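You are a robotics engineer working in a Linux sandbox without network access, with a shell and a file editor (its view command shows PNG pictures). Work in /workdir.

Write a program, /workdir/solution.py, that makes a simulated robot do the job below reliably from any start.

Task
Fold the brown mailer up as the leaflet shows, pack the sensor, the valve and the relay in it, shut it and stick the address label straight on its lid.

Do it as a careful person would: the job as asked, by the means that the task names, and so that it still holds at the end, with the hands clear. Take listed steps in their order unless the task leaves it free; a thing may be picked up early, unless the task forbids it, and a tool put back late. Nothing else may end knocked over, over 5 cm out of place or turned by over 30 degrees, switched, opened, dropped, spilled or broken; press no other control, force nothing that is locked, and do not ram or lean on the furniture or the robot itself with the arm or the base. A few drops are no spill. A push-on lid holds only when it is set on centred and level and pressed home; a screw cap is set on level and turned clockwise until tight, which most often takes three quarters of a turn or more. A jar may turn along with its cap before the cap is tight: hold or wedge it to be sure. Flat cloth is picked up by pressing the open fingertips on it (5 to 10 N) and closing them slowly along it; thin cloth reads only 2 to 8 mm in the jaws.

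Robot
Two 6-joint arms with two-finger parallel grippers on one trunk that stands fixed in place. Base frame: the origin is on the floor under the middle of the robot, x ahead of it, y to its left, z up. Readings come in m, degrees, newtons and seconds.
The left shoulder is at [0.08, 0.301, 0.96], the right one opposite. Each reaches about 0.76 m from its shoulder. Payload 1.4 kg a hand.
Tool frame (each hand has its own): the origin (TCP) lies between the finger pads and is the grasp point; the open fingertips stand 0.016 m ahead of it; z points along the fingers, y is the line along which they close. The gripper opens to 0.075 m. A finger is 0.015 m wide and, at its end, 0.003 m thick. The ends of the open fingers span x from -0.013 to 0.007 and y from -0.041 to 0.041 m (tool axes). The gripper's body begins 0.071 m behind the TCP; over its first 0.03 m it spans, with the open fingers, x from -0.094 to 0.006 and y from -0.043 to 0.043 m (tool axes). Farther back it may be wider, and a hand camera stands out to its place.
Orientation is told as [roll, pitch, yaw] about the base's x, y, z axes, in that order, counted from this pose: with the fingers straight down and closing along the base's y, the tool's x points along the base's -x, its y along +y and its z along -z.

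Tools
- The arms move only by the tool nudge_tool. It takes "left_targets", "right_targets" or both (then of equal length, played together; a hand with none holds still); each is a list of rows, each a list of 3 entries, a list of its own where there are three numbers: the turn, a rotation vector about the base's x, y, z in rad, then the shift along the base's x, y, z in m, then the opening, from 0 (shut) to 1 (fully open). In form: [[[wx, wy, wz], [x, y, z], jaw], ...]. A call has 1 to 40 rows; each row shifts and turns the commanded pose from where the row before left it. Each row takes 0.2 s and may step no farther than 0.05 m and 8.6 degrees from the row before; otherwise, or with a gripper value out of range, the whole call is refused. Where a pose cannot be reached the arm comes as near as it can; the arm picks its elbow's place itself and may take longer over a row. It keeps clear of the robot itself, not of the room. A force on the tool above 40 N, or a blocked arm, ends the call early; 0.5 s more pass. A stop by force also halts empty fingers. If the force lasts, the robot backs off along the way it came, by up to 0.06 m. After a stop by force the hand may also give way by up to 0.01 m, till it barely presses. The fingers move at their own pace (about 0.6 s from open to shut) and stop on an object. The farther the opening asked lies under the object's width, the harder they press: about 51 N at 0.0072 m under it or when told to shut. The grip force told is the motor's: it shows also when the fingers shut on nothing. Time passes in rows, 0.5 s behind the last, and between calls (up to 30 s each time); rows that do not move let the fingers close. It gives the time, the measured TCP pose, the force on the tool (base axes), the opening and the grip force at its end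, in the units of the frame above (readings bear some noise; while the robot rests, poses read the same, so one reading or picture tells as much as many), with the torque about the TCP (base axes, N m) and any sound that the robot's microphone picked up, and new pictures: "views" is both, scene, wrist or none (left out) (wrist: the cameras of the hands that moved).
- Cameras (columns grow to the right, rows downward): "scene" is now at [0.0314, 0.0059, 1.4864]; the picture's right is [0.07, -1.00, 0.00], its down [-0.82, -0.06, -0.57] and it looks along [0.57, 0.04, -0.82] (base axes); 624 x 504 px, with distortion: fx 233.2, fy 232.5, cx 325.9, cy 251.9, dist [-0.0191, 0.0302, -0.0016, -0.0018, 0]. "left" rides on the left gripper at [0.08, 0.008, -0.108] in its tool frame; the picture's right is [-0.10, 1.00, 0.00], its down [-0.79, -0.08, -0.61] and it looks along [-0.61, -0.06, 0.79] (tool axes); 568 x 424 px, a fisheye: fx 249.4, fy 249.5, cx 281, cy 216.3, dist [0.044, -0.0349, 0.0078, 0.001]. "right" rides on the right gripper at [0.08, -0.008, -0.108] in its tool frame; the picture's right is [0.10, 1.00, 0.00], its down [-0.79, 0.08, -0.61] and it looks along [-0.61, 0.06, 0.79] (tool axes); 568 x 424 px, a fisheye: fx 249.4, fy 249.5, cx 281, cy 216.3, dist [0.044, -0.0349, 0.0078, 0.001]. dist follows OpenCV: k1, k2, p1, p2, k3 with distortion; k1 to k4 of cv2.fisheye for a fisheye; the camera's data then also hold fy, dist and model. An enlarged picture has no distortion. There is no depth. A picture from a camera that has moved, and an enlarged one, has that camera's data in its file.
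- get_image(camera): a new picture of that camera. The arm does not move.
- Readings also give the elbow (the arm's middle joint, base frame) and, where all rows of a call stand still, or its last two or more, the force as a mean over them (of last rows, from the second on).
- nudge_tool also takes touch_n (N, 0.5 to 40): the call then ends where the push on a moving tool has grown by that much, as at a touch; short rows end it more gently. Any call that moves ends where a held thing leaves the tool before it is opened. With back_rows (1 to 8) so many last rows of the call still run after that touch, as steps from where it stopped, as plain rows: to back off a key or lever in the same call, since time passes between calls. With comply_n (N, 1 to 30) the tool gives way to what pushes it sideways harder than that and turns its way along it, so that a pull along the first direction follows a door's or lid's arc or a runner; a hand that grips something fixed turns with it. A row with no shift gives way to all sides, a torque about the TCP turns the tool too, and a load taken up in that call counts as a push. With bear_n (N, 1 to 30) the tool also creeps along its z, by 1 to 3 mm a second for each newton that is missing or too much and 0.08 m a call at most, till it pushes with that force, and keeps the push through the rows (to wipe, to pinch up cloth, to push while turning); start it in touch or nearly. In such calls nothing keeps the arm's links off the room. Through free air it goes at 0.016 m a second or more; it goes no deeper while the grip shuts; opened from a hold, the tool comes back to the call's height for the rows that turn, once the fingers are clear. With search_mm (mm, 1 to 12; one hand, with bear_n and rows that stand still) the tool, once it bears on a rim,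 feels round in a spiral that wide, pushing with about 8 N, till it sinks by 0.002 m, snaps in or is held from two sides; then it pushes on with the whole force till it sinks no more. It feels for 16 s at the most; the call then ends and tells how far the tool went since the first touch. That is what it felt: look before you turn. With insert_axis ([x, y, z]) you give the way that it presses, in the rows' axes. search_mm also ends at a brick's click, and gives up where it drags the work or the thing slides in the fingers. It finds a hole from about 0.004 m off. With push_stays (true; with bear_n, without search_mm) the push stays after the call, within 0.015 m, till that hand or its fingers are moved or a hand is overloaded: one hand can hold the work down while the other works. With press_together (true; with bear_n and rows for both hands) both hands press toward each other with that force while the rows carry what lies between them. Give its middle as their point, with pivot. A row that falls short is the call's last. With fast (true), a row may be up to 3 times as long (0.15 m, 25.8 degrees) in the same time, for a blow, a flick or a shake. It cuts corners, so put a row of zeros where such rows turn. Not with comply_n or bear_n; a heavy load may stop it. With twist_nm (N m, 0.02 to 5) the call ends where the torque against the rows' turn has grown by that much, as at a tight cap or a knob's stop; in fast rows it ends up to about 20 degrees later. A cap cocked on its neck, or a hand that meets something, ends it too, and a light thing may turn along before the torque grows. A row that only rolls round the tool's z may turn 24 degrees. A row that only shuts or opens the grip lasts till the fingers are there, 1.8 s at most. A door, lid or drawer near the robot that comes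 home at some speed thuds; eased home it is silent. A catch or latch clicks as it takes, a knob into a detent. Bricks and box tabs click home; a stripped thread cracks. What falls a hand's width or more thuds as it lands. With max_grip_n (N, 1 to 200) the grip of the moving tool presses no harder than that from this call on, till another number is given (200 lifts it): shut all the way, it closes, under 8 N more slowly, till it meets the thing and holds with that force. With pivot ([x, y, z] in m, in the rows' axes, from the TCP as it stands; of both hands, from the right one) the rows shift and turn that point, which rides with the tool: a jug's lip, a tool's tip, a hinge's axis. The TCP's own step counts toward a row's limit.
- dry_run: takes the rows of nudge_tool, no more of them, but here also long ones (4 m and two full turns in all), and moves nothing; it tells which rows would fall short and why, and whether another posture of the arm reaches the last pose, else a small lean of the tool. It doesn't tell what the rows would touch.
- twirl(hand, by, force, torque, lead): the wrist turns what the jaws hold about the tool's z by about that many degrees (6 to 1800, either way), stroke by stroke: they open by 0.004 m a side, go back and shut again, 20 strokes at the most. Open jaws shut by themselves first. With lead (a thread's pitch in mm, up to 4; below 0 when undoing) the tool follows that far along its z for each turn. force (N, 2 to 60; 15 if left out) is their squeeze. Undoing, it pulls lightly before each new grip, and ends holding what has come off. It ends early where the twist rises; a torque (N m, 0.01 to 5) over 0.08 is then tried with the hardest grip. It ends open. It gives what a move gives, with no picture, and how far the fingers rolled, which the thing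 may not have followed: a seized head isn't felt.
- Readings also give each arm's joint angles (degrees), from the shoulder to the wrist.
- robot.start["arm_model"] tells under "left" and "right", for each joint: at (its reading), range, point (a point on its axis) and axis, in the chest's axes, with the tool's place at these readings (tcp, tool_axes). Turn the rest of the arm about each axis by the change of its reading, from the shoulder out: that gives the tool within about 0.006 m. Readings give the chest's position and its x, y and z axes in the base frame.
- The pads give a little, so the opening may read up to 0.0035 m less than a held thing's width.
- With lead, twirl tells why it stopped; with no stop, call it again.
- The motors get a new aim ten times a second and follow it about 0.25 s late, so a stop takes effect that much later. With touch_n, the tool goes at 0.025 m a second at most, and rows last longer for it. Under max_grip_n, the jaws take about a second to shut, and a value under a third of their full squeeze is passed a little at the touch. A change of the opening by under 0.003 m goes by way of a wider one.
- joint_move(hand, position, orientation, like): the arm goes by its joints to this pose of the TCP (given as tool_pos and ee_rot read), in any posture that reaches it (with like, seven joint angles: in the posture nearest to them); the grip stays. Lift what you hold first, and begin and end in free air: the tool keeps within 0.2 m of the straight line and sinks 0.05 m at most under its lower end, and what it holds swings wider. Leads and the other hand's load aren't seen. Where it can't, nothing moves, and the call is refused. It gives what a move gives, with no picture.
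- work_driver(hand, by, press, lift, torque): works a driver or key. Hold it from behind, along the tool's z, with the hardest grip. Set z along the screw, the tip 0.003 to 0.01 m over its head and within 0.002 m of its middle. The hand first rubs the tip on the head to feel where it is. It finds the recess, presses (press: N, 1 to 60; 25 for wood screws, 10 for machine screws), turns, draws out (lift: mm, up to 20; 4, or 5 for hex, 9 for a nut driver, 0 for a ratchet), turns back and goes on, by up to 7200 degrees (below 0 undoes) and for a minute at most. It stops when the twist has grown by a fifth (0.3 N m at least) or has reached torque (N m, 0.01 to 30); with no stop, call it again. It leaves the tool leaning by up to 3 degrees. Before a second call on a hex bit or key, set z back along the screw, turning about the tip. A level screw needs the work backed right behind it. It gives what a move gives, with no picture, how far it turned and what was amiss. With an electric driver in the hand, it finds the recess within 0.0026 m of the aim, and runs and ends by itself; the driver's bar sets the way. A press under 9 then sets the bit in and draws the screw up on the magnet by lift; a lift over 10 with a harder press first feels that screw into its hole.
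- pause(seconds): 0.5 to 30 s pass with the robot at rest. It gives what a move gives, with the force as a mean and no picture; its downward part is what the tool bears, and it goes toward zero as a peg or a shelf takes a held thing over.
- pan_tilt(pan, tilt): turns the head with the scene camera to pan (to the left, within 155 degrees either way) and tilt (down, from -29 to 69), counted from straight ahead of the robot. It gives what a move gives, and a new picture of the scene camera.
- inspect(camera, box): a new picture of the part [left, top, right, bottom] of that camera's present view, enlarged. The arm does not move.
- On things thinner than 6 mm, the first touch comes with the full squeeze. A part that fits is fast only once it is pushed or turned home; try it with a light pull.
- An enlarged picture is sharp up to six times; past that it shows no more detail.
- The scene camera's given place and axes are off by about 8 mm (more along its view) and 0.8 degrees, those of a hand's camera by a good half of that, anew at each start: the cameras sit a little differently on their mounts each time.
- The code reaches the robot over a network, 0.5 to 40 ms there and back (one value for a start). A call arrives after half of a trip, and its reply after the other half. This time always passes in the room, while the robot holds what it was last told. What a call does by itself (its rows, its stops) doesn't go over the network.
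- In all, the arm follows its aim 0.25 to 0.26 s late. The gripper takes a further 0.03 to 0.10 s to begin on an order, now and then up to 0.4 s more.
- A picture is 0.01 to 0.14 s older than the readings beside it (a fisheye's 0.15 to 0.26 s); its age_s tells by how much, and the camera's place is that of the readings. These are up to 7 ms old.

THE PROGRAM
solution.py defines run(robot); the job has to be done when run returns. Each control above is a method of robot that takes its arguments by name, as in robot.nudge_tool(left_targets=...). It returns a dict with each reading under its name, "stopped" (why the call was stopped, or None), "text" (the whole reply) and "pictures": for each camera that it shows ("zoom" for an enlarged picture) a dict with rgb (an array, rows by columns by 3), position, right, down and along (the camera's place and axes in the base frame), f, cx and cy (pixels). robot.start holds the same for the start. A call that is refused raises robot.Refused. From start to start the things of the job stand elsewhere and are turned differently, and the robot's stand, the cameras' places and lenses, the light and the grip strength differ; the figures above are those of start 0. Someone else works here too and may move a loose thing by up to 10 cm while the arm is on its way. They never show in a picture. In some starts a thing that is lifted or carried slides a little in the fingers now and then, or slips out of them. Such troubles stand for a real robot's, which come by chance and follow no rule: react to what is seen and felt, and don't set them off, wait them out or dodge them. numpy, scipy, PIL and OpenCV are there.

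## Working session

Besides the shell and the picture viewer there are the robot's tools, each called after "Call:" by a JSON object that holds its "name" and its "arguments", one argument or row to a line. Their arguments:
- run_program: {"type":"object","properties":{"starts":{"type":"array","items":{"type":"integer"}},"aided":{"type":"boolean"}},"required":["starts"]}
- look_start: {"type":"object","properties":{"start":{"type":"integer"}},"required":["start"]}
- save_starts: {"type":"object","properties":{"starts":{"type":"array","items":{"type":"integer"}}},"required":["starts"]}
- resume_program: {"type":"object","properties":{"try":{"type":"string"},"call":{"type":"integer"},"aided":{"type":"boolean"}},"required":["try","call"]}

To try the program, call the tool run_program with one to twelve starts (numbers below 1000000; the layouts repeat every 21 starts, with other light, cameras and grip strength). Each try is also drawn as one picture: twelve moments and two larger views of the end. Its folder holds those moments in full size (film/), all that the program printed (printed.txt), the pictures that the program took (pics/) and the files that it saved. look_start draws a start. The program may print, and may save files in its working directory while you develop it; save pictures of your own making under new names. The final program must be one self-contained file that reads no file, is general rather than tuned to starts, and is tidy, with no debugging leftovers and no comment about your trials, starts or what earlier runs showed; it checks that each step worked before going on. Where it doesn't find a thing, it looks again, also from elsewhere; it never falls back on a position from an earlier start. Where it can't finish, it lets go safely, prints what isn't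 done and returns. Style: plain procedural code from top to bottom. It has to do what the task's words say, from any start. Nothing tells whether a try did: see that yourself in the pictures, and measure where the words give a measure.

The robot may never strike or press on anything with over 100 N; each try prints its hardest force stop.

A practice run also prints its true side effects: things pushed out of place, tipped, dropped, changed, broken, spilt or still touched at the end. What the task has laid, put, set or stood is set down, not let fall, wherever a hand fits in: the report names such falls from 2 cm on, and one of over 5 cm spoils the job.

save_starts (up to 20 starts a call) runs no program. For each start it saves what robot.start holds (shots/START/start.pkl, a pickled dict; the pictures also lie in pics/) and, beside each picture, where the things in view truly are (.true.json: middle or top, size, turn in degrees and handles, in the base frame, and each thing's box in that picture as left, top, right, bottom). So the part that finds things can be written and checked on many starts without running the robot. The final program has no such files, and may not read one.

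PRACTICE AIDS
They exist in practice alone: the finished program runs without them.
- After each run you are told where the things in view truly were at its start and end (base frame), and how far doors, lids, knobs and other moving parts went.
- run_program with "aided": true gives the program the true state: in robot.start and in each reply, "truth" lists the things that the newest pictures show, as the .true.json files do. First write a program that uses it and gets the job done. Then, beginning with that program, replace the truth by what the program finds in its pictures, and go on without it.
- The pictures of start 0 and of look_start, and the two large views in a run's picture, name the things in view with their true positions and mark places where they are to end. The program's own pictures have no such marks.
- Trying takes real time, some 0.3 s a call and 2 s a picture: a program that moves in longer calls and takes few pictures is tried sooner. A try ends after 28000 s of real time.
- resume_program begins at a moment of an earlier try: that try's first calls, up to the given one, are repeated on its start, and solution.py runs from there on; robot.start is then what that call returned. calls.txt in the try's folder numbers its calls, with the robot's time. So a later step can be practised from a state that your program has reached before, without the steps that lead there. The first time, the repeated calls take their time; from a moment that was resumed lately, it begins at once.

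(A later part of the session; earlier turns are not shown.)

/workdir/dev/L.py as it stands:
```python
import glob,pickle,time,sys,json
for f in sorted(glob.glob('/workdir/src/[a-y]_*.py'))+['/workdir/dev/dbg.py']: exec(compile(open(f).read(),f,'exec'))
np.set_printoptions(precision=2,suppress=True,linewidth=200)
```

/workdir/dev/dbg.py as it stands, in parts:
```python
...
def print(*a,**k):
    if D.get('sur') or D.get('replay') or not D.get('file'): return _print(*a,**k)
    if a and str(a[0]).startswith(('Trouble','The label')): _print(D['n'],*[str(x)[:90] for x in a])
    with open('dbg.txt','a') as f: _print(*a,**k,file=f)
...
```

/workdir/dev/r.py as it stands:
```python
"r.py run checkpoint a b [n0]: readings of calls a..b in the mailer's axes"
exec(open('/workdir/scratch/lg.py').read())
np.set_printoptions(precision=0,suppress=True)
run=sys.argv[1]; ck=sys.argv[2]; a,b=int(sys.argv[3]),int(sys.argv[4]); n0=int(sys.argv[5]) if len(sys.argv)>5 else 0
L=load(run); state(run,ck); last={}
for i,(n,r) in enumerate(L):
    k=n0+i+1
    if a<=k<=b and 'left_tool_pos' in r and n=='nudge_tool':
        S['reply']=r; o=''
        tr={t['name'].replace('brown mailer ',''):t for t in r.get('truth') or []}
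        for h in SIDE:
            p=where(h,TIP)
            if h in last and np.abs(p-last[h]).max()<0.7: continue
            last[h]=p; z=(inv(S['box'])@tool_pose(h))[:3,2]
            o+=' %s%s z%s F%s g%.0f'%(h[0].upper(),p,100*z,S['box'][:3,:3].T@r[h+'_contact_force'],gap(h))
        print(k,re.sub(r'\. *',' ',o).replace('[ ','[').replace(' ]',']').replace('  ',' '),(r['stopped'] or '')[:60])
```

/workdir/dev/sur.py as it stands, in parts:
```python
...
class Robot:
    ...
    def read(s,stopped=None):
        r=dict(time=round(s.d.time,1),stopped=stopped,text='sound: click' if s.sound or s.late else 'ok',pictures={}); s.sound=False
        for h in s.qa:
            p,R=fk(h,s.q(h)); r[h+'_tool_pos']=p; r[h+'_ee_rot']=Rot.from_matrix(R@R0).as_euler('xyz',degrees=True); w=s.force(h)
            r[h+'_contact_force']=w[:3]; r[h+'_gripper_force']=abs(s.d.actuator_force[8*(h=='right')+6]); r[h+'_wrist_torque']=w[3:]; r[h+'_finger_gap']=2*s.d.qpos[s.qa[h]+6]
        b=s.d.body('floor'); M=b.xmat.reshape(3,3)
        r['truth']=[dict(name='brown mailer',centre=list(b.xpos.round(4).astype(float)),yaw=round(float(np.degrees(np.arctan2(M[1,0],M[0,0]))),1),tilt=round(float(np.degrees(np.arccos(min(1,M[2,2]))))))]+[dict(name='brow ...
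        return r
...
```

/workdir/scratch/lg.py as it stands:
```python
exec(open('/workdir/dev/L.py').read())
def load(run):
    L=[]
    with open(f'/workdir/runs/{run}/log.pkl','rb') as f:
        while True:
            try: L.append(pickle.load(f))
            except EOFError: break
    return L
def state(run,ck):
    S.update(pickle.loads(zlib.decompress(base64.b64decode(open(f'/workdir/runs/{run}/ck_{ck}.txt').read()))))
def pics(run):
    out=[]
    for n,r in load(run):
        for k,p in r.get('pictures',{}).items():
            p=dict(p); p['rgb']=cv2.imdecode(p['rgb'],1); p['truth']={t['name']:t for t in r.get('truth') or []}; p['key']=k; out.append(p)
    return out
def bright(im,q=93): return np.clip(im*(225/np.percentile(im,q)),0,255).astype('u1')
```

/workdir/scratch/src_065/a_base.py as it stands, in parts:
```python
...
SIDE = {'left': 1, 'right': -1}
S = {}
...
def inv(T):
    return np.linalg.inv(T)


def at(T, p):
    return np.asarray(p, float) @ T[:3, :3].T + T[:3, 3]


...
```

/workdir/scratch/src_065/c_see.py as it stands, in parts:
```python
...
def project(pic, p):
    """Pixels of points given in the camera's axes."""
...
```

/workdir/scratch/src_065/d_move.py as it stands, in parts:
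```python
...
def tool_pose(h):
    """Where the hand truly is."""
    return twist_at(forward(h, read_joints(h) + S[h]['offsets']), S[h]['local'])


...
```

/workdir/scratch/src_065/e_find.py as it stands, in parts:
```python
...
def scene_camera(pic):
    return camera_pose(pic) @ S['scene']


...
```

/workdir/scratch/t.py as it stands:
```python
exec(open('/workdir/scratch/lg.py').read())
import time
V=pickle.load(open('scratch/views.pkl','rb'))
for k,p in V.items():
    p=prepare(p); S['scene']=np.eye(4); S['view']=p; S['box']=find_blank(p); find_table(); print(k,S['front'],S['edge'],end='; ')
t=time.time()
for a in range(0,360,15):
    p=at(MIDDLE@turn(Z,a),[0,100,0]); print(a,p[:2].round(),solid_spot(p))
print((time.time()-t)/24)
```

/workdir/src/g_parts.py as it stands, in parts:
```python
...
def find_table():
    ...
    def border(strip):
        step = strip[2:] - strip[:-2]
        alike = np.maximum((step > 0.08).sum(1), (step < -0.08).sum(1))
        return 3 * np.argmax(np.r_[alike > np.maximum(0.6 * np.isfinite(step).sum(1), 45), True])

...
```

```bash
cd /workdir; cat dev/lg.sh; sed -n '/done: the first side wall/,$p' runs/065_start2/dbg.txt | grep -v '^  File\|^    \|Traceback' | cut -c1-330 | head -40; echo; echo ---- 4;  sed -n '/done: the left back ear/,$p' runs/065_start4/dbg.txt | grep -v '^  File\|^    \|Traceback' | cut -c1-260 | head -50
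```

```text
#!/bin/bash
# lg.sh run from-pattern to-pattern [width] : a terse part of the debug log
awk "/$2/,/$3/" /workdir/runs/$1/dbg.txt | grep -v "stops so far[^,]*, the hardest at [0-9]* N'\]" | grep -v '^  File\|^    \|Traceback\|\] part \|^$' | sed -E 's/ +-?0\. +-?0\. +-?0\. +-?0\. +-?0\. +-?0\. / /; s/[LR](front|back)ear=(8[7-9]|9[0-5]) //g; s/[LR]outer=(89|90) //g; s/the commanded pose is now the measured one//; s/ +/ /g' | cut -c1-${4:-170}
   done: the first side wall
[226] look left [ 0.2  0.2 -0.2] [-1.7  1.4 -1.4  0.7 -2.4  0.9] 0.9 | Rfrontear=90 front=87 Rwalltop=87 Rinner=92 Router=90 Louter=1 Lfrontear=84 back=72 box[-3. -6.  4.] y-1 t1
[232] down | Linner=6 Rfrontear=90 Lwalltop=7 front=91 Rinner=92 Router=90 Rwalltop=87 Louter=10 Lfrontear=84 Lbackear=92 box[ -4. -10.   3.] y1 t1
[233] up [ 2.7 -3.2  0.9] | Linner=11 Rfrontear=90 front=91 Rinner=92 Router=90 Rwalltop=87 Lwalltop=13 Louter=90 Lfrontear=90 Lbackear=92 box[-5. -9.  3.] y1 t2
[236] up [  8.1 -10.5  -2.8] | Linner=5 Rfrontear=90 front=91 Lwalltop=6 Rinner=92 Router=90 Rwalltop=87 Louter=90 Lbackear=92 box[-5. -8.  3.] y1 t2
[237] level [ -0.3 -12.   -9.8] | Lwalltop=46 Linner=56 Louter=90 Rfrontear=90 Lbackear=97 Lfrontear=90 front=91 Rinner=92 Router=90 Rwalltop=87 box[-5. -8.  3.] y1 t2
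[238] down [ 3.3  2.  12.1] 34.5 | Linner=111 Lwalltop=23 Louter=90 Lbackear=91 Rfrontear=90 Lfrontear=92 front=90 Rinner=92 Router=90 Rwalltop=87 box[-1. -0.  2.] y-1 t1
[239] down | Linner=111 Lwalltop=23 Louter=90 Lbackear=91 Rfrontear=90 Lfrontear=92 front=90 Rinner=92 Router=90 Rwalltop=87 box[-1. -0.  2.] y-1 t1
[241] squeezed l at [-76.4 -26.5  87.9] miss [10.   3.6 16.7] rot [ 1.9 -4.6 -0.6] F [-3.1 -9.4 15.2] gap 34.0 grip 58
[241]  | Linner=112 Lwalltop=23 Louter=90 Lbackear=90 Rfrontear=90 Lfrontear=92 front=90 Rinner=92 Router=90 Rwalltop=87 box[0. 4. 2.] y-2 t0
[244] squeezed l at [-69.1 -14.9  83.5] miss [12.5 15.2 13. ] rot [ 4.  -7.  -0.1] F [-6.3 -1.3  3. ] gap 36.1 grip 57
[244]  | Linner=113 Lwalltop=24 Lbackear=91 Louter=91 Rfrontear=90 front=90 Lfrontear=101 Rinner=92 Router=90 Rwalltop=87 box[0. 6. 2.] y-2 t1
[247] squeezed l at [-70.  -10.6  88.1] miss [11.7 19.6 17.6] rot [ 5.9 -6.6  0.6] F [-6.  -0.1  2.4] gap 32.9 grip 57
[247]  | Linner=113 Lwalltop=22 Lbackear=91 Louter=91 Rfrontear=90 front=89 Lfrontear=102 Rinner=92 Router=90 Rwalltop=87 box[1. 8. 2.] y-2 t1
[252] look  [ 1.1 12.5  0.4] {'back': 71, 'lid': -4} 0.47 | Linner=66 Lwalltop=27 Lfrontear=92 Louter=51 Lbackear=87 front=91 box[-1.  7.  4.] y-1 t1
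<run_path>.Failed: a side wall does not stay down
 | Linner=66 Lwalltop=27 Lfrontear=92 Louter=51 Lbackear=87 front=91 box[-2. -6.  4.] y-2 t1
Trouble: a side wall does not stay down
[256] look  [ 0.3  0.  -0.1] {'back': 71} 0.45 | Linner=66 Lwalltop=27 Lfrontear=92 Louter=51 Lbackear=87 front=91 box[-2. -6.  4.] y-2 t1
[262] look  [-2.2 -7.3  1.3] {'lid': -3} 0.5 | Lwalltop=27 Linner=66 Lfrontear=92 Louter=51 Lbackear=87 front=91 box[ -3. -14.   4.] y-0 t1
[264] look  [-0.  -0.2 -0.1] {'back': 69, 'lid': -2} 0.53 | Lwalltop=27 Linner=66 Lfrontear=92 Louter=51 Lbackear=87 front=91 box[-1. -7.  4.] y-1 t1
<run_path>.Failed: a side wall does not stay down
 | Lwalltop=27 Linner=66 Lfrontear=92 Louter=51 Lbackear=87 front=91 box[-1. -6.  4.] y-1 t1
Trouble: a side wall does not stay down
[268] look  [ 0.  -0.  -0.1] {'back': 69} 0.53 | Lwalltop=27 Linner=66 Lfrontear=92 Louter=51 Lbackear=87 front=91 box[-1. -6.  4.] y-1 t1
[270] look  [-0.  -0.1 -0.1] {'back': 69, 'lid': -1} 0.55 | Lwalltop=27 Linner=66 Lfrontear=92 Louter=51 Lbackear=87 front=91 box[-1. -6.  4.] y-1 t1
<run_path>.Failed: a side wall does not stay down
 | Lwalltop=27 Linner=66 Lfrontear=92 Louter=51 Lbackear=87 front=91 box[-1. -6.  4.] y-1 t1
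Trouble: a side wall does not stay down

---- 4
   done: the left back ear
[113] pinch 2.3 [-2.5 -2.4  2. ] | Lbackear=91 box[ 1. -4.  2.] y-0 t0
[114] tilted [2.  4.4 6.4] | Lbackear=88 front=34 Louter=2 back=4 Router=4 box[  1. -15.  35.] y-0 t34
[118] look  [6.7 4.7 0.1] {'front': 9} 0.91 | Lbackear=90 box[9. 0. 2.] y-0 t0
[121] look left [ 1.5 -0.   0.4] [-0.1  9.4 -6.  -0.4  0.7  0.1] 0.92 | front=9 Lbackear=90 box[ 2. -5.  2.] y-0 t0
[127] 178 [ -9.5 -16.4   1.4] | front=148 Lfrontear=-31 Rfrontear=-31 Lbackear=90 box[ 0. -3.  1.] y-1 t0
[131] look  [-1.5  0.9 -0.7] {'front': 87, 'front_earL': -36, 'front_earR': -40} 0.91 | Rfrontear=-17 Lfrontear=-17 Lbackear=90 box[ 0. -3.  1.] y-1 t0
CHECKPOINT 04 call 131 t 233.2
   done: the front wall
[134] look right [-3.   2.3  0.8] [-0.6 -0.8 -1.5 -0.1 -0.4  0.4] 0.85 | Lbackear=90 front=82 box[ 2. -4.  1.] y-0 t0
[139] in [-3.2 -3.2  2.3] | Lbackear=90 box[ 5. -7.  1.] y-1 t0
[144] catch True [  6.7  -1.5 -17.3] | Rbackear=19 Lbackear=90 box[ 5. -7.  2.] y-1 t0
[150] look  [ 1.7 -2.2 -0.8] {'back_earR': 96} 0.89 | Lfrontear=-17 Rfrontear=-17 Lbackear=90 box[ 3. -7.  2.] y-1 t0
CHECKPOINT 05 call 150 t 268.8
   done: the right back ear
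[150] ear 0.05 -24 | Lfrontear=-17 Rfrontear=-17 Lbackear=90 box[ 1. -4.  2.] y-0 t0
[153] look left [ 2.1  1.  -0.3] [-0.3  0.5 -1.8  0.6  0.6  0.4] 0.92 | Lfrontear=-17 Rfrontear=-17 front=82 Rbackear=96 box[ 1. -4.  2.] y-0 t0
[158] ear [ 1.5 -2.8  3.7] | Lfrontear=172 Rfrontear=-17 front=90 Lbackear=90 Rbackear=96 box[-1. -5.  2.] y0 t0
[162] look  [-2.5 -1.6  0.9] {'front': 87} 0.89 | Rfrontear=-17 Lfrontear=92 Lbackear=90 box[-1. -6.  2.] y0 t0
[162] ear 0.56 93 | Rfrontear=-17 Lfrontear=92 Lbackear=90 box[ 1. -5.  2.] y-1 t0
CHECKPOINT 06 call 162 t 297.8
   done: the left front ear
[162] ear 0.09 -24 | Rfrontear=-17 Lfrontear=92 Lbackear=90 box[ 1. -5.  2.] y-1 t0
[165] look right [ 1.6 -2.3 -0.1] [ 0.5  0.4  0.9  0.3 -0.3 -0.1] 0.91 | Rfrontear=-17 Lfrontear=92 front=82 Lbackear=90 box[ 1. -5.  2.] y-1 t0
[170] ear [-1.4 -3.4  3.1] | Rfrontear=172 Lfrontear=92 front=91 Rbackear=95 box[ 2. -8.  2.] y-1 t0
[174] look  [ 0.5 -3.6 -0.3] {'front': 87} 0.91 | Rfrontear=91 Lfrontear=92 Lbackear=90 box[ 2. -8.  2.] y-1 t0
[174] ear 0.39 90 | Rfrontear=91 Lfrontear=92 Lbackear=90 box[ 1. -4.  2.] y-0 t0
CHECKPOINT 07 call 174 t 323.8
   done: the right front ear
[177] look left [-2.  -0.  -0.2] [ 0.  -0.5  1.9 -0.9 -0.   0. ] 0.83 | Rfrontear=91 front=82 Lfrontear=92 Rbackear=95 box[ 1. -4.  2.] y-0 t0
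[183] down | Linner=6 front=90 Rfrontear=91 Lwalltop=6 Louter=11 Lfrontear=92 Rbackear=95 Lbackear=90 box[ 4. -2.  2.] y-1 t0
[184] up [ 0.7 -2.3 -1.5] | Linner=8 front=90 Rfrontear=91 Lwalltop=10 Lfrontear=92 Louter=90 Lbackear=90 Rbackear=95 box[ 4. -2.  2.] y-1 t0
[188] look  [ 2.7  2.2 -0.8] {'outerL': 45} 0.9 | Linner=1 Lwalltop=1 Louter=43 Rfrontear=91 Lfrontear=92 Lbackear=90 box[ 4. -2.  2.] y-1 t0
CHECKPOINT 08 call 188 t 355.2
   done: the first side flap
[195] raised r at [72.7 81.8 74.9] miss [-17.3  21.   25.2] rot [ 5.2  7.2 -1.9] F [-0.7  2.   8.6] gap 2.0 grip 53
[196] look  [10.  -8.3 -6.8] {'back': 56} 0.83 | Rbackear=86 Lfrontear=92 front=82 Louter=42 Rfrontear=91 Lbackear=90 back=56 Lwalltop=1 box[ 10. -12.   1.] y-7 t0
[202] raised r at [95.2 29.2 35.6] miss [  5.2 -12.9 -11.1] rot [-4.7  0.8 -1.1] F [ 2.1 -2.2 16.2] gap 2.6 grip 53
[203] look  [ 1.5 15.1 -3.7] {'back': 77} 0.32 | Rbackear=89 Lfrontear=84 Router=1 front=75 Rfrontear=92 Louter=41 Lbackear=90 Lwalltop=1 back=61 box[3. 7. 7.] y-5 t6
[209] raised r at [95.9 28.9 33.8] miss [ 5.9 -6.7 -9.9] rot [-3.   0.8 -1.8] F [ 1.5  0.3 12.4] gap 2.4 grip 52
[210] look  [ 3.1 12.8 -4.2] {'back': 71} 0.8 | Rbackear=89 Lfrontear=84 Rfrontear=92 front=75 Louter=40 Lbackear=90 back=70 Lwalltop=1 box[4. 8. 3.] y-5 t1
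[216] raised r at [96.  29.  30.1] miss [  6.   -6.7 -13.7] rot [-3.   0.4 -1.3] F [0.8 1.9 3.4] gap 2.3 grip 53
[217] look  [ 3.6  1.5 -2. ] {'back': 77} 0.78 | Rbackear=90 Lfrontear=84 front=72 Rfrontear=91 Louter=40 Lbackear=90 back=78 Lwalltop=1 box[ 6. -3.  1.] y-2 t0
[222] raised r at [92.3 30.1 34.1] miss [ 2.3 -5.6 -9.7] rot [-2.2  0.5 -0.5] F [-0.   0.7  5.2] gap 2.1 grip 53
[223] look  [ 0.9  5.9 -1. ] {'back': 82} 0.76 | Rbackear=90 Lfrontear=84 front=68 Rfrontear=91 Louter=40 Lbackear=90 back=82 box[3. 1. 1.] y-1 t0
[229] raised r at [92.  34.5 38.5] miss [ 2.  -1.1 -5.3] rot [-0.7  0.4 -0.9] F [0.3 0.5 5.6] gap 2.0 grip 53
[230] look  [ 1.3  2.1 -0.4] {'back': 81} 0.77 | Rbackear=91 Lfrontear=84 front=67 Rfrontear=91 Louter=40 Lbackear=90 back=81 box[ 4. -2.  1.] y-0 t0
[234] look  [ 0.  -1.1  0.1] {'back': 86} 0.67 | Rbackear=91 Rfrontear=91 back=86 front=66 lid=-1 Lbackear=90 box[ 3. -4.  1.] y-0 t0
[236] up [  6.  -10.6  -4. ] | Rbackear=91 Linner=6 Lwalltop=7 Rfrontear=91 Louter=90 Lfrontear=91 Lbackear=90 box[ 3. -3.  1.] y-0 t0
[237] level [  1.  -12.   -7.2] | Lwalltop=43 Rbackear=92 Linner=63 Louter=90 Lbackear=92 Lfrontear=96 Rfrontear=91 box[ 3. -4.  1.] y1 t0
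```

```bash
cd /workdir; sed -i 's/(step > 0.08).sum(1), (step < -0.08)/(step > 0.055).sum(1), (step < -0.055)/' src/g_parts.py; python3 scratch/t.py | head -1 | cut -c1-300; python3 dev/r.py 065_start4 08 119 129;  python3 dev/r.py 065_start4 08 189 204; grep -h '\] 178\|raised' runs/065_start*/dbg.txt | cut -c1-150 | grep 178; python3 dev/o.py 065_start4 3 420 188-223
```

```text
0 253 581; 1 256 530; 2 244 557; 3 247 422; 4 253 413; 5 205 368; 6 238 422; 7 211 515; 8 280 419; 9 247 377; 10 355 497; 11 262 416; 12 253 425; 13 277 431; 14 211 422; 15 286 365; 16 202 527; 17 295 368; 18 211 458; 19 304 365; 0 [  0. 135.] [  0 140]
119  L[-40 -102 36] z[35 27 -90] F[0 0 1] g75 R[16 -19 30] z[-76 -2 -65] F[1 1 1] g0 
122  L[-22 -97 30] z[37 30 -88] F[-2 -1 1] g75 R[15 -12 6] z[-78 -1 -63] F[2 -2 20] g0 
123  L[-20 -96 32] z[38 31 -87] F[-2 0 1] g75 
124  L[-20 -95 31] z[37 31 -87] F[-0 -1 1] g75 
125  L[-22 -77 46] z[49 28 -82] F[-2 -0 1] g75 
126  L[-23 -76 45] z[48 30 -83] F[-1 -1 0] g75 R[20 36 6] z[-78 -1 -63] F[1 -3 19] g0 
127  L[-33 -8 25] z[56 22 -80] F[-6 -10 29] g26 R[19 34 6] z[-78 -2 -63] F[0 1 19] g0 
128  L[-26 -64 61] z[56 28 -78] F[1 2 -1] g56 R[20 36 6] z[-78 -2 -63] F[0 -2 18] g0 
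129  L[-18 -55 141] z[59 30 -75] F[-1 0 -1] g56 R[20 38 77] z[-78 -1 -62] F[-0 -0 -1] g0 
189  L[-42 -25 39] z[25 41 -87] F[-0 0 1] g0 R[86 99 106] z[ 0 21 -98] F[3 -4 -1] g36 
190  L[-37 -20 6] z[27 43 -86] F[-1 -1 14] g0 
191  R[89 97 27] z[ 1 -1 -100] F[-0 -2 1] g36 
192  R[85 108 30] z[ -1 3 -100] F[-2 4 0] g36 
193  R[92 96 27] z[ 0 -1 -100] F[-1 1 -1] g36 
194  L[-35 -19 6] z[28 44 -86] F[-0 -2 13] g0 R[88 92 27] z[ -1 -3 -100] F[-2 1 0] g2 
195  L[-33 -22 6] z[29 42 -86] F[-2 -1 15] g0 R[73 82 75] z[-4 88 -48] F[-1 2 9] g2 
197  L[-34 -16 7] z[28 44 -85] F[-0 -0 13] g0 R[89 88 41] z[-0 38 -92] F[1 -2 1] g36 
198  R[106 78 41] z[ -1 0 -100] F[0 -1 1] g36 
199  R[111 63 37] z[ 0 -6 -100] F[-1 -1 1] g36 
200  R[111 64 37] z[ 0 -5 -100] F[-2 4 -1] g36 
201  L[-33 -14 7] z[28 45 -85] F[-0 -0 11] g0 R[101 62 46] z[ -3 -5 -100] F[-2 -1 -2] g2 
202  L[-32 -18 8] z[29 44 -85] F[-1 -3 18] g0 R[108 9 36] z[10 77 -63] F[2 -2 16] g3 
204  L[-33 -15 6] z[29 45 -85] F[0 -0 11] g0 R[107 51 48] z[ 5 36 -93] F[1 -3 1] g36 
[124] 178 [ -1.9 -10.6   6.6] | front=155 Lfrontear=-53 Rfrontear=-53 Lbackear=89 box[-3.  5.  1.] y0 t0
[112] 178 [-2.1 -3.5  5.9] | front=162 Lfrontear=-79 Rfrontear=-79 Lbackear=90 box[-2. -4.  1.] y-0 t0
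[111] 178 [-1.9 -5.6  5.5] | front=161 Lfrontear=-78 Rfrontear=-78 Lbackear=90 box[-0.  4.  1.] y-1 t0
[104] 178 [-0.1 -2.2  7.1] | front=162 Lfrontear=-79 Rfrontear=-79 Lbackear=90 box[ 3. -2.  1.] y-1 t0
[98] 178 [ -7.  -13.4  -1. ] | front=161 Lfrontear=-74 Rfrontear=-74 Lbackear=90 box[ 3. -0.  1.] y-1 t0
[178] raised r at [91.6 33.4 40. ] miss [ 1.6 -2.3 -3.8] rot [-1.5  0.   0.3] F [0.7 1.7 4.9] gap 1.8 grip 50
[127] 178 [-0.2  1.1  9.1] | front=162 Lfrontear=-79 Rfrontear=-79 Lbackear=90 box[-2. -3.  1.] y-0 t0
[140] 178 [-3.8 -6.1  5. ] | front=162 Lfrontear=-78 Rfrontear=-78 Lbackear=89 box[-0.  2.  1.] y-1 t0
[127] 178 [ -9.5 -16.4   1.4] | front=148 Lfrontear=-31 Rfrontear=-31 Lbackear=90 box[ 0. -3.  1.] y-1 t0
[158] 178 [-4.3 -3.5  6.5] | front=162 Lfrontear=-79 Rfrontear=-79 Lbackear=90 box[-4.  6.  1.] y1 t0
[118] 178 [-0.4 -2.7  6.5] | front=162 Lfrontear=-78 Rfrontear=-78 Lbackear=89 box[-3.  1.  1.] y-0 t0
```

View /workdir/scratch/m.png

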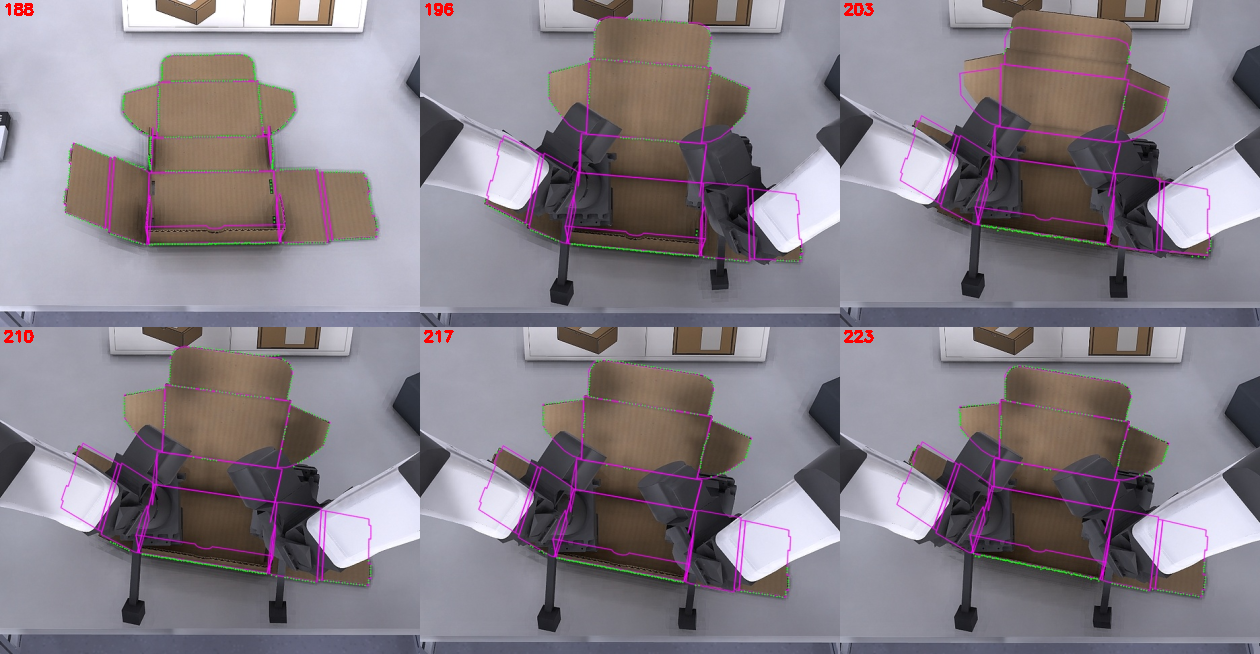

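```bash
cd /workdir; for k in 2 3 4 6 8 10 13 15 16 18; do echo "== $k"; grep -A1 'raised' runs/065_start$k/dbg.txt | grep -v '^--' | sed -E 's/[LR](front|back)ear=(8[7-9]|9[0-5]) //g; s/ +/ /g; s/[LR](outer|walltop|inner)=[0-9]+ //g; s/grip.*//' | paste - - | cut -c1-230 | head -7; done; python3 - <<'E'
exec(open('/workdir/scratch/lg.py').read())
L=load('065_start4')
for k in (194,195):
    r=L[k-1][1]; print(r['text'][:600]); print(r['right_joint angles'])
E
```

```text
== 2
[190] raised l at [-91.4 56.1 45.8] miss [-1.4 -3. -3.9] rot [-1.6 -1. 0.3] F [-0.6 -0.2 8.5] gap 2.1 	[191] look [-2.9 -1.3 1.4] {'back': 58} 0.67 | front=89 back=57 box[-4. -6. 1.] y1 t0
[197] raised l at [-91.4 39.5 43. ] miss [-1.4 -2. -3.5] rot [-1.3 -0.7 0.2] F [-0.4 2.8 6.9] gap 2.3 	[198] look [-2.3 1.2 1. ] {'back': 78} 0.71 | front=88 back=77 box[-4. -4. 1.] y1 t0
[203] raised l at [-93. 29.7 37.8] miss [-3. -5.9 -6. ] rot [-2.2 -0.5 0.3] F [-0.7 0. 7.8] gap 2.3 	[204] look [-2.9 -0.8 2. ] {'back': 82} 0.67 | front=86 back=82 box[-5. -6. 1.] y2 t0
== 3
[205] raised r at [89.4 60.4 46.3] miss [-0.6 -0.4 -3.5] rot [-1. 0.9 0.3] F [0.1 1.2 7.6] gap 2.3 	[206] look [1. 2. 0.2] {'back': 56} 0.84 | front=88 back=56 box[2. 3. 1.] y0 t0
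[212] raised r at [94.6 38.3 36.3] miss [ 4.6 -4. -10.5] rot [-2.5 0.8 -0.7] F [0.5 2.2 3.8] gap 2.3 	[213] look [ 3.6 -2.9 -2.5] {'back': 76} 0.87 | front=88 back=76 box[ 4. -2. 1.] y-2 t0
[219] raised r at [93.6 30.9 33.4] miss [ 3.6 -4.8 -10.4] rot [-2.3 0.6 -0.2] F [0.2 0.6 5.3] gap 2.0 	[220] look [ 3.1 0.8 -1.7] {'back': 80} 0.9 | front=88 back=81 box[3. 2. 1.] y-1 t0
[225] raised r at [88.8 32.6 36.8] miss [-1.2 -3.1 -7. ] rot [-1.8 0.6 0.9] F [-0.6 1.7 5.2] gap 1.8 	[226] look [-0.6 4.6 0.4] {'back': 83} 0.86 | front=86 back=84 box[-0. 7. 1.] y0 t0
== 4
[195] raised r at [72.7 81.8 74.9] miss [-17.3 21. 25.2] rot [ 5.2 7.2 -1.9] F [-0.7 2. 8.6] gap 2.0 	[196] look [10. -8.3 -6.8] {'back': 56} 0.83 | Rbackear=86 front=82 back=56 box[ 10. -12. 1.] y-7 t0
[202] raised r at [95.2 29.2 35.6] miss [ 5.2 -12.9 -11.1] rot [-4.7 0.8 -1.1] F [ 2.1 -2.2 16.2] gap 2.6 	[203] look [ 1.5 15.1 -3.7] {'back': 77} 0.32 | Lfrontear=84 front=75 back=61 box[3. 7. 7.] y-5 t6
[209] raised r at [95.9 28.9 33.8] miss [ 5.9 -6.7 -9.9] rot [-3. 0.8 -1.8] F [ 1.5 0.3 12.4] gap 2.4 	[210] look [ 3.1 12.8 -4.2] {'back': 71} 0.8 | Lfrontear=84 front=75 back=70 box[4. 8. 3.] y-5 t1
[216] raised r at [96. 29. 30.1] miss [ 6. -6.7 -13.7] rot [-3. 0.4 -1.3] F [0.8 1.9 3.4] gap 2.3 	[217] look [ 3.6 1.5 -2. ] {'back': 77} 0.78 | Lfrontear=84 front=72 back=78 box[ 6. -3. 1.] y-2 t0
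[222] raised r at [92.3 30.1 34.1] miss [ 2.3 -5.6 -9.7] rot [-2.2 0.5 -0.5] F [-0. 0.7 5.2] gap 2.1 	[223] look [ 0.9 5.9 -1. ] {'back': 82} 0.76 | Lfrontear=84 front=68 back=82 box[3. 1. 1.] y-1 t0
[229] raised r at [92. 34.5 38.5] miss [ 2. -1.1 -5.3] rot [-0.7 0.4 -0.9] F [0.3 0.5 5.6] gap 2.0 	[230] look [ 1.3 2.1 -0.4] {'back': 81} 0.77 | Lfrontear=84 front=67 back=81 box[ 4. -2. 1.] y-0 t0
== 6
[222] raised r at [87.7 55.9 47.2] miss [-2.3 -3.2 -2.6] rot [-1.5 0.4 0.6] F [-0.7 1.6 8.5] gap 2.1 	[223] look [ 1.8 1.6 -0.2] {'back': 58} 0.88 | front=89 back=57 box[-3. 6. 1.] y1 t0
[229] raised r at [87.1 37.8 45.1] miss [-2.9 -3.8 -1.4] rot [-1.6 0.1 1.6] F [ 0.2 -3.1 9.1] gap 2.2 	[230] look [0.4 1.4 0.7] {'back': 78} 0.86 | front=89 back=78 box[-5. 6. 1.] y2 t0
[236] raised r at [88.9 30.7 38.6] miss [-1.1 -5. -5.2] rot [-2. -0.1 1.4] F [-1.1 1.5 5.7] gap 2.0 	[237] look [ 2.2 0.1 -0.8] {'back': 83} 0.87 | front=89 back=83 box[-3. 5. 1.] y0 t0
== 8
[184] raised r at [89.8 56.2 44.5] miss [-0.2 -2.9 -5.3] rot [-1.7 0.9 0.2] F [-0.5 0.9 5.7] gap 1.9 	[185] look [ 1.2 0.7 -0.2] {'back': 58} 0.84 | front=88 back=57 box[-3. -1. 1.] y0 t0
[191] raised r at [91.4 37.1 40. ] miss [ 1.4 -4.2 -6.4] rot [-2.3 0.8 -0.1] F [0.4 1.9 4.9] gap 1.9 	[192] look [ 2.5 0.8 -0.7] {'back': 78} 0.84 | front=88 back=77 box[-2. -0. 1.] y-1 t0
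[198] raised r at [88.6 32.9 40.2] miss [-1.4 -2.8 -3.5] rot [-0.7 0.8 0.6] F [-0.5 1.6 5.8] gap 1.8 	[199] look [1. 3.1 0.5] {'back': 83} 0.86 | front=88 back=82 box[-3. 2. 1.] y1 t0
== 10
[188] raised r at [88.1 63.9 44.9] miss [-1.9 -1.9 -4.4] rot [-1.2 1.4 -0.1] F [-1.3 5.3 1.3] gap 2.0 	[189] look [ 1.8 0.2 -0.7] {'back': 50} 0.96 | front=86 back=50 box[0. 2. 1.] y0 t0
[195] raised r at [88.5 44.8 41.1] miss [-1.5 -5. -7.8] rot [-2.1 1.1 0.2] F [0.1 2.4 4.8] gap 2.1 	[196] look [ 1.8 -0.2 -1. ] {'back': 68} 0.9 | front=86 back=68 box[1. 2. 1.] y-0 t0
[202] raised r at [86.3 36.1 40.1] miss [-3.7 -4. -5.8] rot [-1.3 0.9 0.7] F [-1.1 1.3 5.2] gap 2.1 	[203] look [0.6 1.5 0.2] {'back': 78} 0.9 | front=86 back=78 box[-0. 3. 1.] y1 t0
[209] raised r at [89.6 29.5 35.3] miss [-0.4 -6.3 -8.5] rot [-2.5 0.8 0.5] F [-0.8 1.4 4.9] gap 2.2 	[210] look [ 2.3 -1.1 -1.6] {'back': 82} 0.9 | front=86 back=82 box[1. 0. 1.] y-1 t0
[216] raised r at [93.3 25.8 29.1] miss [ 3.3 -9.8 -14.6] rot [-2.9 0.7 -0.3] F [0.2 3.6 1.1] gap 2.3 	[217] look [ 4.3 -2.7 -4. ] {'back': 83} 0.89 | Rbackear=86 front=84 back=83 box[ 3. -0. 1.] y-4 t0
== 13
[177] raised r at [92.4 57.7 45.3] miss [ 2.4 -1.4 -4.5] rot [-0.8 0.3 -0.7] F [-0.4 2.5 4.9] gap 2.0 	[178] look [ 2.4 -1.1 -1.2] {'back': 58} 0.85 | front=89 back=57 box[ 1. -6. 1.] y-1 t0
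[184] raised r at [92.3 39.2 43.4] miss [ 2.3 -2.3 -3.1] rot [-0.5 0.3 -0.4] F [0.8 1.7 6.4] gap 1.8 	[185] look [ 2.4 0.5 -1. ] {'back': 77} 0.84 | front=89 back=77 box[ 0. -4. 1.] y-0 t0
[191] raised r at [90.8 35.6 40.5] miss [ 0.8 -0.1 -3.3] rot [-0.6 0.2 -0.6] F [0.1 2.9 5.7] gap 2.3 	[192] look [ 2.3 2.1 -0.3] {'back': 82} 0.87 | front=88 back=82 box[ 1. -3. 1.] y-0 t0
== 15
[177] raised r at [88.3 57.9 47.2] miss [-1.7 -1.2 -2.5] rot [-1.1 0. -0.1] F [ 0.6 -1.2 8.8] gap 2.4 	[178] look [ 1.6 1.6 -0. ] {'back': 59} 0.87 | front=88 back=58 box[1. 5. 1.] y0 t0
[184] raised r at [87.6 39.7 42.9] miss [-2.4 -1.4 -3.4] rot [-1.5 0. 0.3] F [ 0.5 -0.3 7.8] gap 1.9 	[185] look [0.9 0.9 0.2] {'back': 79} 0.83 | front=88 back=78 box[-0. 4. 1.] y0 t0
[190] raised r at [86.9 33.6 40.9] miss [-3.1 -2. -2.9] rot [-1.6 -0.1 0.3] F [ 1.2 -2.4 11.7] gap 1.9 	[191] look [0.2 1.6 0.7] {'back': 83} 0.87 | front=88 back=83 box[-0. 4. 1.] y1 t0
== 16
[169] raised l at [-91.8 56.9 48.7] miss [-1.8 -2.2 -1. ] rot [-0.8 -0. -0. ] F [-1. 0.4 7.8] gap 2.1 	[170] look [-1.9 0.8 0.7] {'back': 58} 0.8 | front=88 back=57 box[ 1. -2. 1.] y1 t0
[176] raised l at [-88.6 40. 44.2] miss [ 1.4 -1.4 -2.3] rot [-0.8 0.3 -0.4] F [-0.3 -0.6 9. ] gap 2.1 	[177] look [-0. 0.8 -0.4] {'back': 79} 0.83 | front=88 back=79 box[ 3. -2. 1.] y-1 t0
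[183] raised l at [-90.2 33. 41.9] miss [-0.2 -2.7 -1.9] rot [-0.7 -0. -0.3] F [-0.3 1.1 8. ] gap 2.0 	[184] look [-0.4 -0.2 0.4] {'back': 84} 0.84 | front=88 back=83 box[ 3. -3. 1.] y0 t0
== 18
[164] raised r at [92.7 59.2 44.8] miss [ 2.7 -1.5 -5. ] rot [-1.5 0.2 0.1] F [0.4 2. 5.5] gap 2.1 	[165] look [ 2. 1.8 -0.4] {'back': 56} 0.77 | front=87 back=55 box[7. 0. 1.] y-1 t0
[171] raised r at [90.3 40.4 46.8] miss [ 0.3 -1.8 0.1] rot [-0.2 -0.1 -0.2] F [ 0.8 -0.7 9.4] gap 2.0 	[172] look [1.3 1.3 0. ] {'back': 77} 0.83 | front=87 back=76 box[ 5. -0. 1.] y-1 t0
[178] raised r at [91.6 33.4 40. ] miss [ 1.6 -2.3 -3.8] rot [-1.5 0. 0.3] F [0.7 1.7 4.9] gap 1.8 	[179] look [ 1.3 1.3 -0.3] {'back': 83} 0.82 | front=87 back=82 box[ 5. -0. 1.] y-1 t0
time: 366.6
left_tool_pos: [0.3642, 0.0156, 0.7673]
left_ee_rot: [-18.4, -28.6, -0.1]
left_contact_force: [-1.7, 0.0, 13.5]
left_mean force: [-1.4, 0.79, 13.35]
left_wrist_torque: [0.05, 0.06, -0.01]
left_finger_gap: 0.0
left_gripper_force: 37.3
left_joint angles: [40.9, 31.1, 0.0, 124.2, -8.6, 93.3, 35.1]
left_elbow: [0.1773, 0.1976, 1.185]
right_tool_pos: [0.4864, -0.1148, 0.7805]
right_ee_rot: [-1.8, 6.0, -4.7]
right_contact_force: [0.5, 2.4, 0.1]
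right_mean force: [0.16, 1.43, -0.08]
right_wrist_torque: [0.07, -0.04, -0.21]
right_finger_gap: 0.0022
right_gripper_force: 53.1
right_joint ang
[20.8, 77.2, 0.0, 27.4, 81.5, 89.0, 25.4]
time: 369.8
left_tool_pos: [0.361, 0.0135, 0.7672]
left_ee_rot: [-19.2, -27.7, -0.4]
left_contact_force: [-0.8, 1.7, 15.0]
left_wrist_torque: [0.02, 0.08, -0.07]
left_finger_gap: 0.0
left_gripper_force: 36.7
left_joint angles: [40.9, 31.1, 0.0, 124.2, -8.5, 92.0, 35.1]
left_elbow: [0.1773, 0.1976, 1.185]
right_tool_pos: [0.4753, -0.095, 0.8063]
right_ee_rot: [15.0, -55.9, -16.8]
right_contact_force: [2.0, 0.7, 8.6]
right_wrist_torque: [0.53, -0.05, -0.3]
right_finger_gap: 0.002
right_gripper_force: 53.1
right_joint angles: [33.1, 31.1, 0.0, 128.5, -32.5, 116.4, 28.5]
right_elbow: [0.1911, -0.2
[33.1, 31.1, 0.0, 128.5, -32.5, 116.4, 28.5]
```

```bash
cd /workdir; cat > scratch/t.py <<'E'
exec(open('/workdir/scratch/lg.py').read())
L=load('065_start4'); state('065_start4','08')
for k in (194,195,196,197):
    n,r=L[k-1]; print(k,n,r.get('time'),r.get('right_tool_pos'),r.get('right_ee_rot'),r['text'][-300:].replace('\n',' ') if k==195 else '')
p=dict(L[195][1]['pictures']['zoom']); im=bright(cv2.imdecode(p['rgb'],1)); im=cv2.resize(im,None,fx=2,fy=2)
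S['reply']=L[194][1]
for h in SIDE:
    T=tool_pose(h)
    for q in ((0,0,16),(0,0,-62),(88,0,-120),(-96,0,-62)):
        u=project(p,at(inv(scene_camera(p))@T,q))*2; cv2.circle(im,tuple(u.astype(int)),5,(255,0,0),2)
cv2.imwrite('scratch/m.png',im[...,::-1])
E
python3 scratch/t.py; sed -n 194,197p runs/065_start4/calls.txt | cut -c1-300
```

```text
194 nudge_tool 366.6 [0.4864, -0.1148, 0.7805] [-1.8, 6.0, -4.7] 
195 nudge_tool 369.8 [0.4753, -0.095, 0.8063] [15.0, -55.9, -16.8] angles: [33.1, 31.1, 0.0, 128.5, -32.5, 116.4, 28.5] right_elbow: [0.1911, -0.2161, 1.1839] right joints allow a turn about the tool's z of: [90.0, -150.0] chest position: [-0.0002, 0.0, 0.9601] chest axes: [[1.0, 0.0, 0.0003], [0.0, 1.0, -0.0001], [-0.0003, 0.0001, 1.0]] head pan, tilt: [0.0, 57.9]
196 inspect None None None 
197 nudge_tool 372.9 [0.481, -0.1139, 0.7886] [-0.6, -18.2, -3.9] 
194 366.6 s nudge_tool
195 369.8 s nudge_tool
196 369.8 s inspect
197 372.9 s nudge_tool
```

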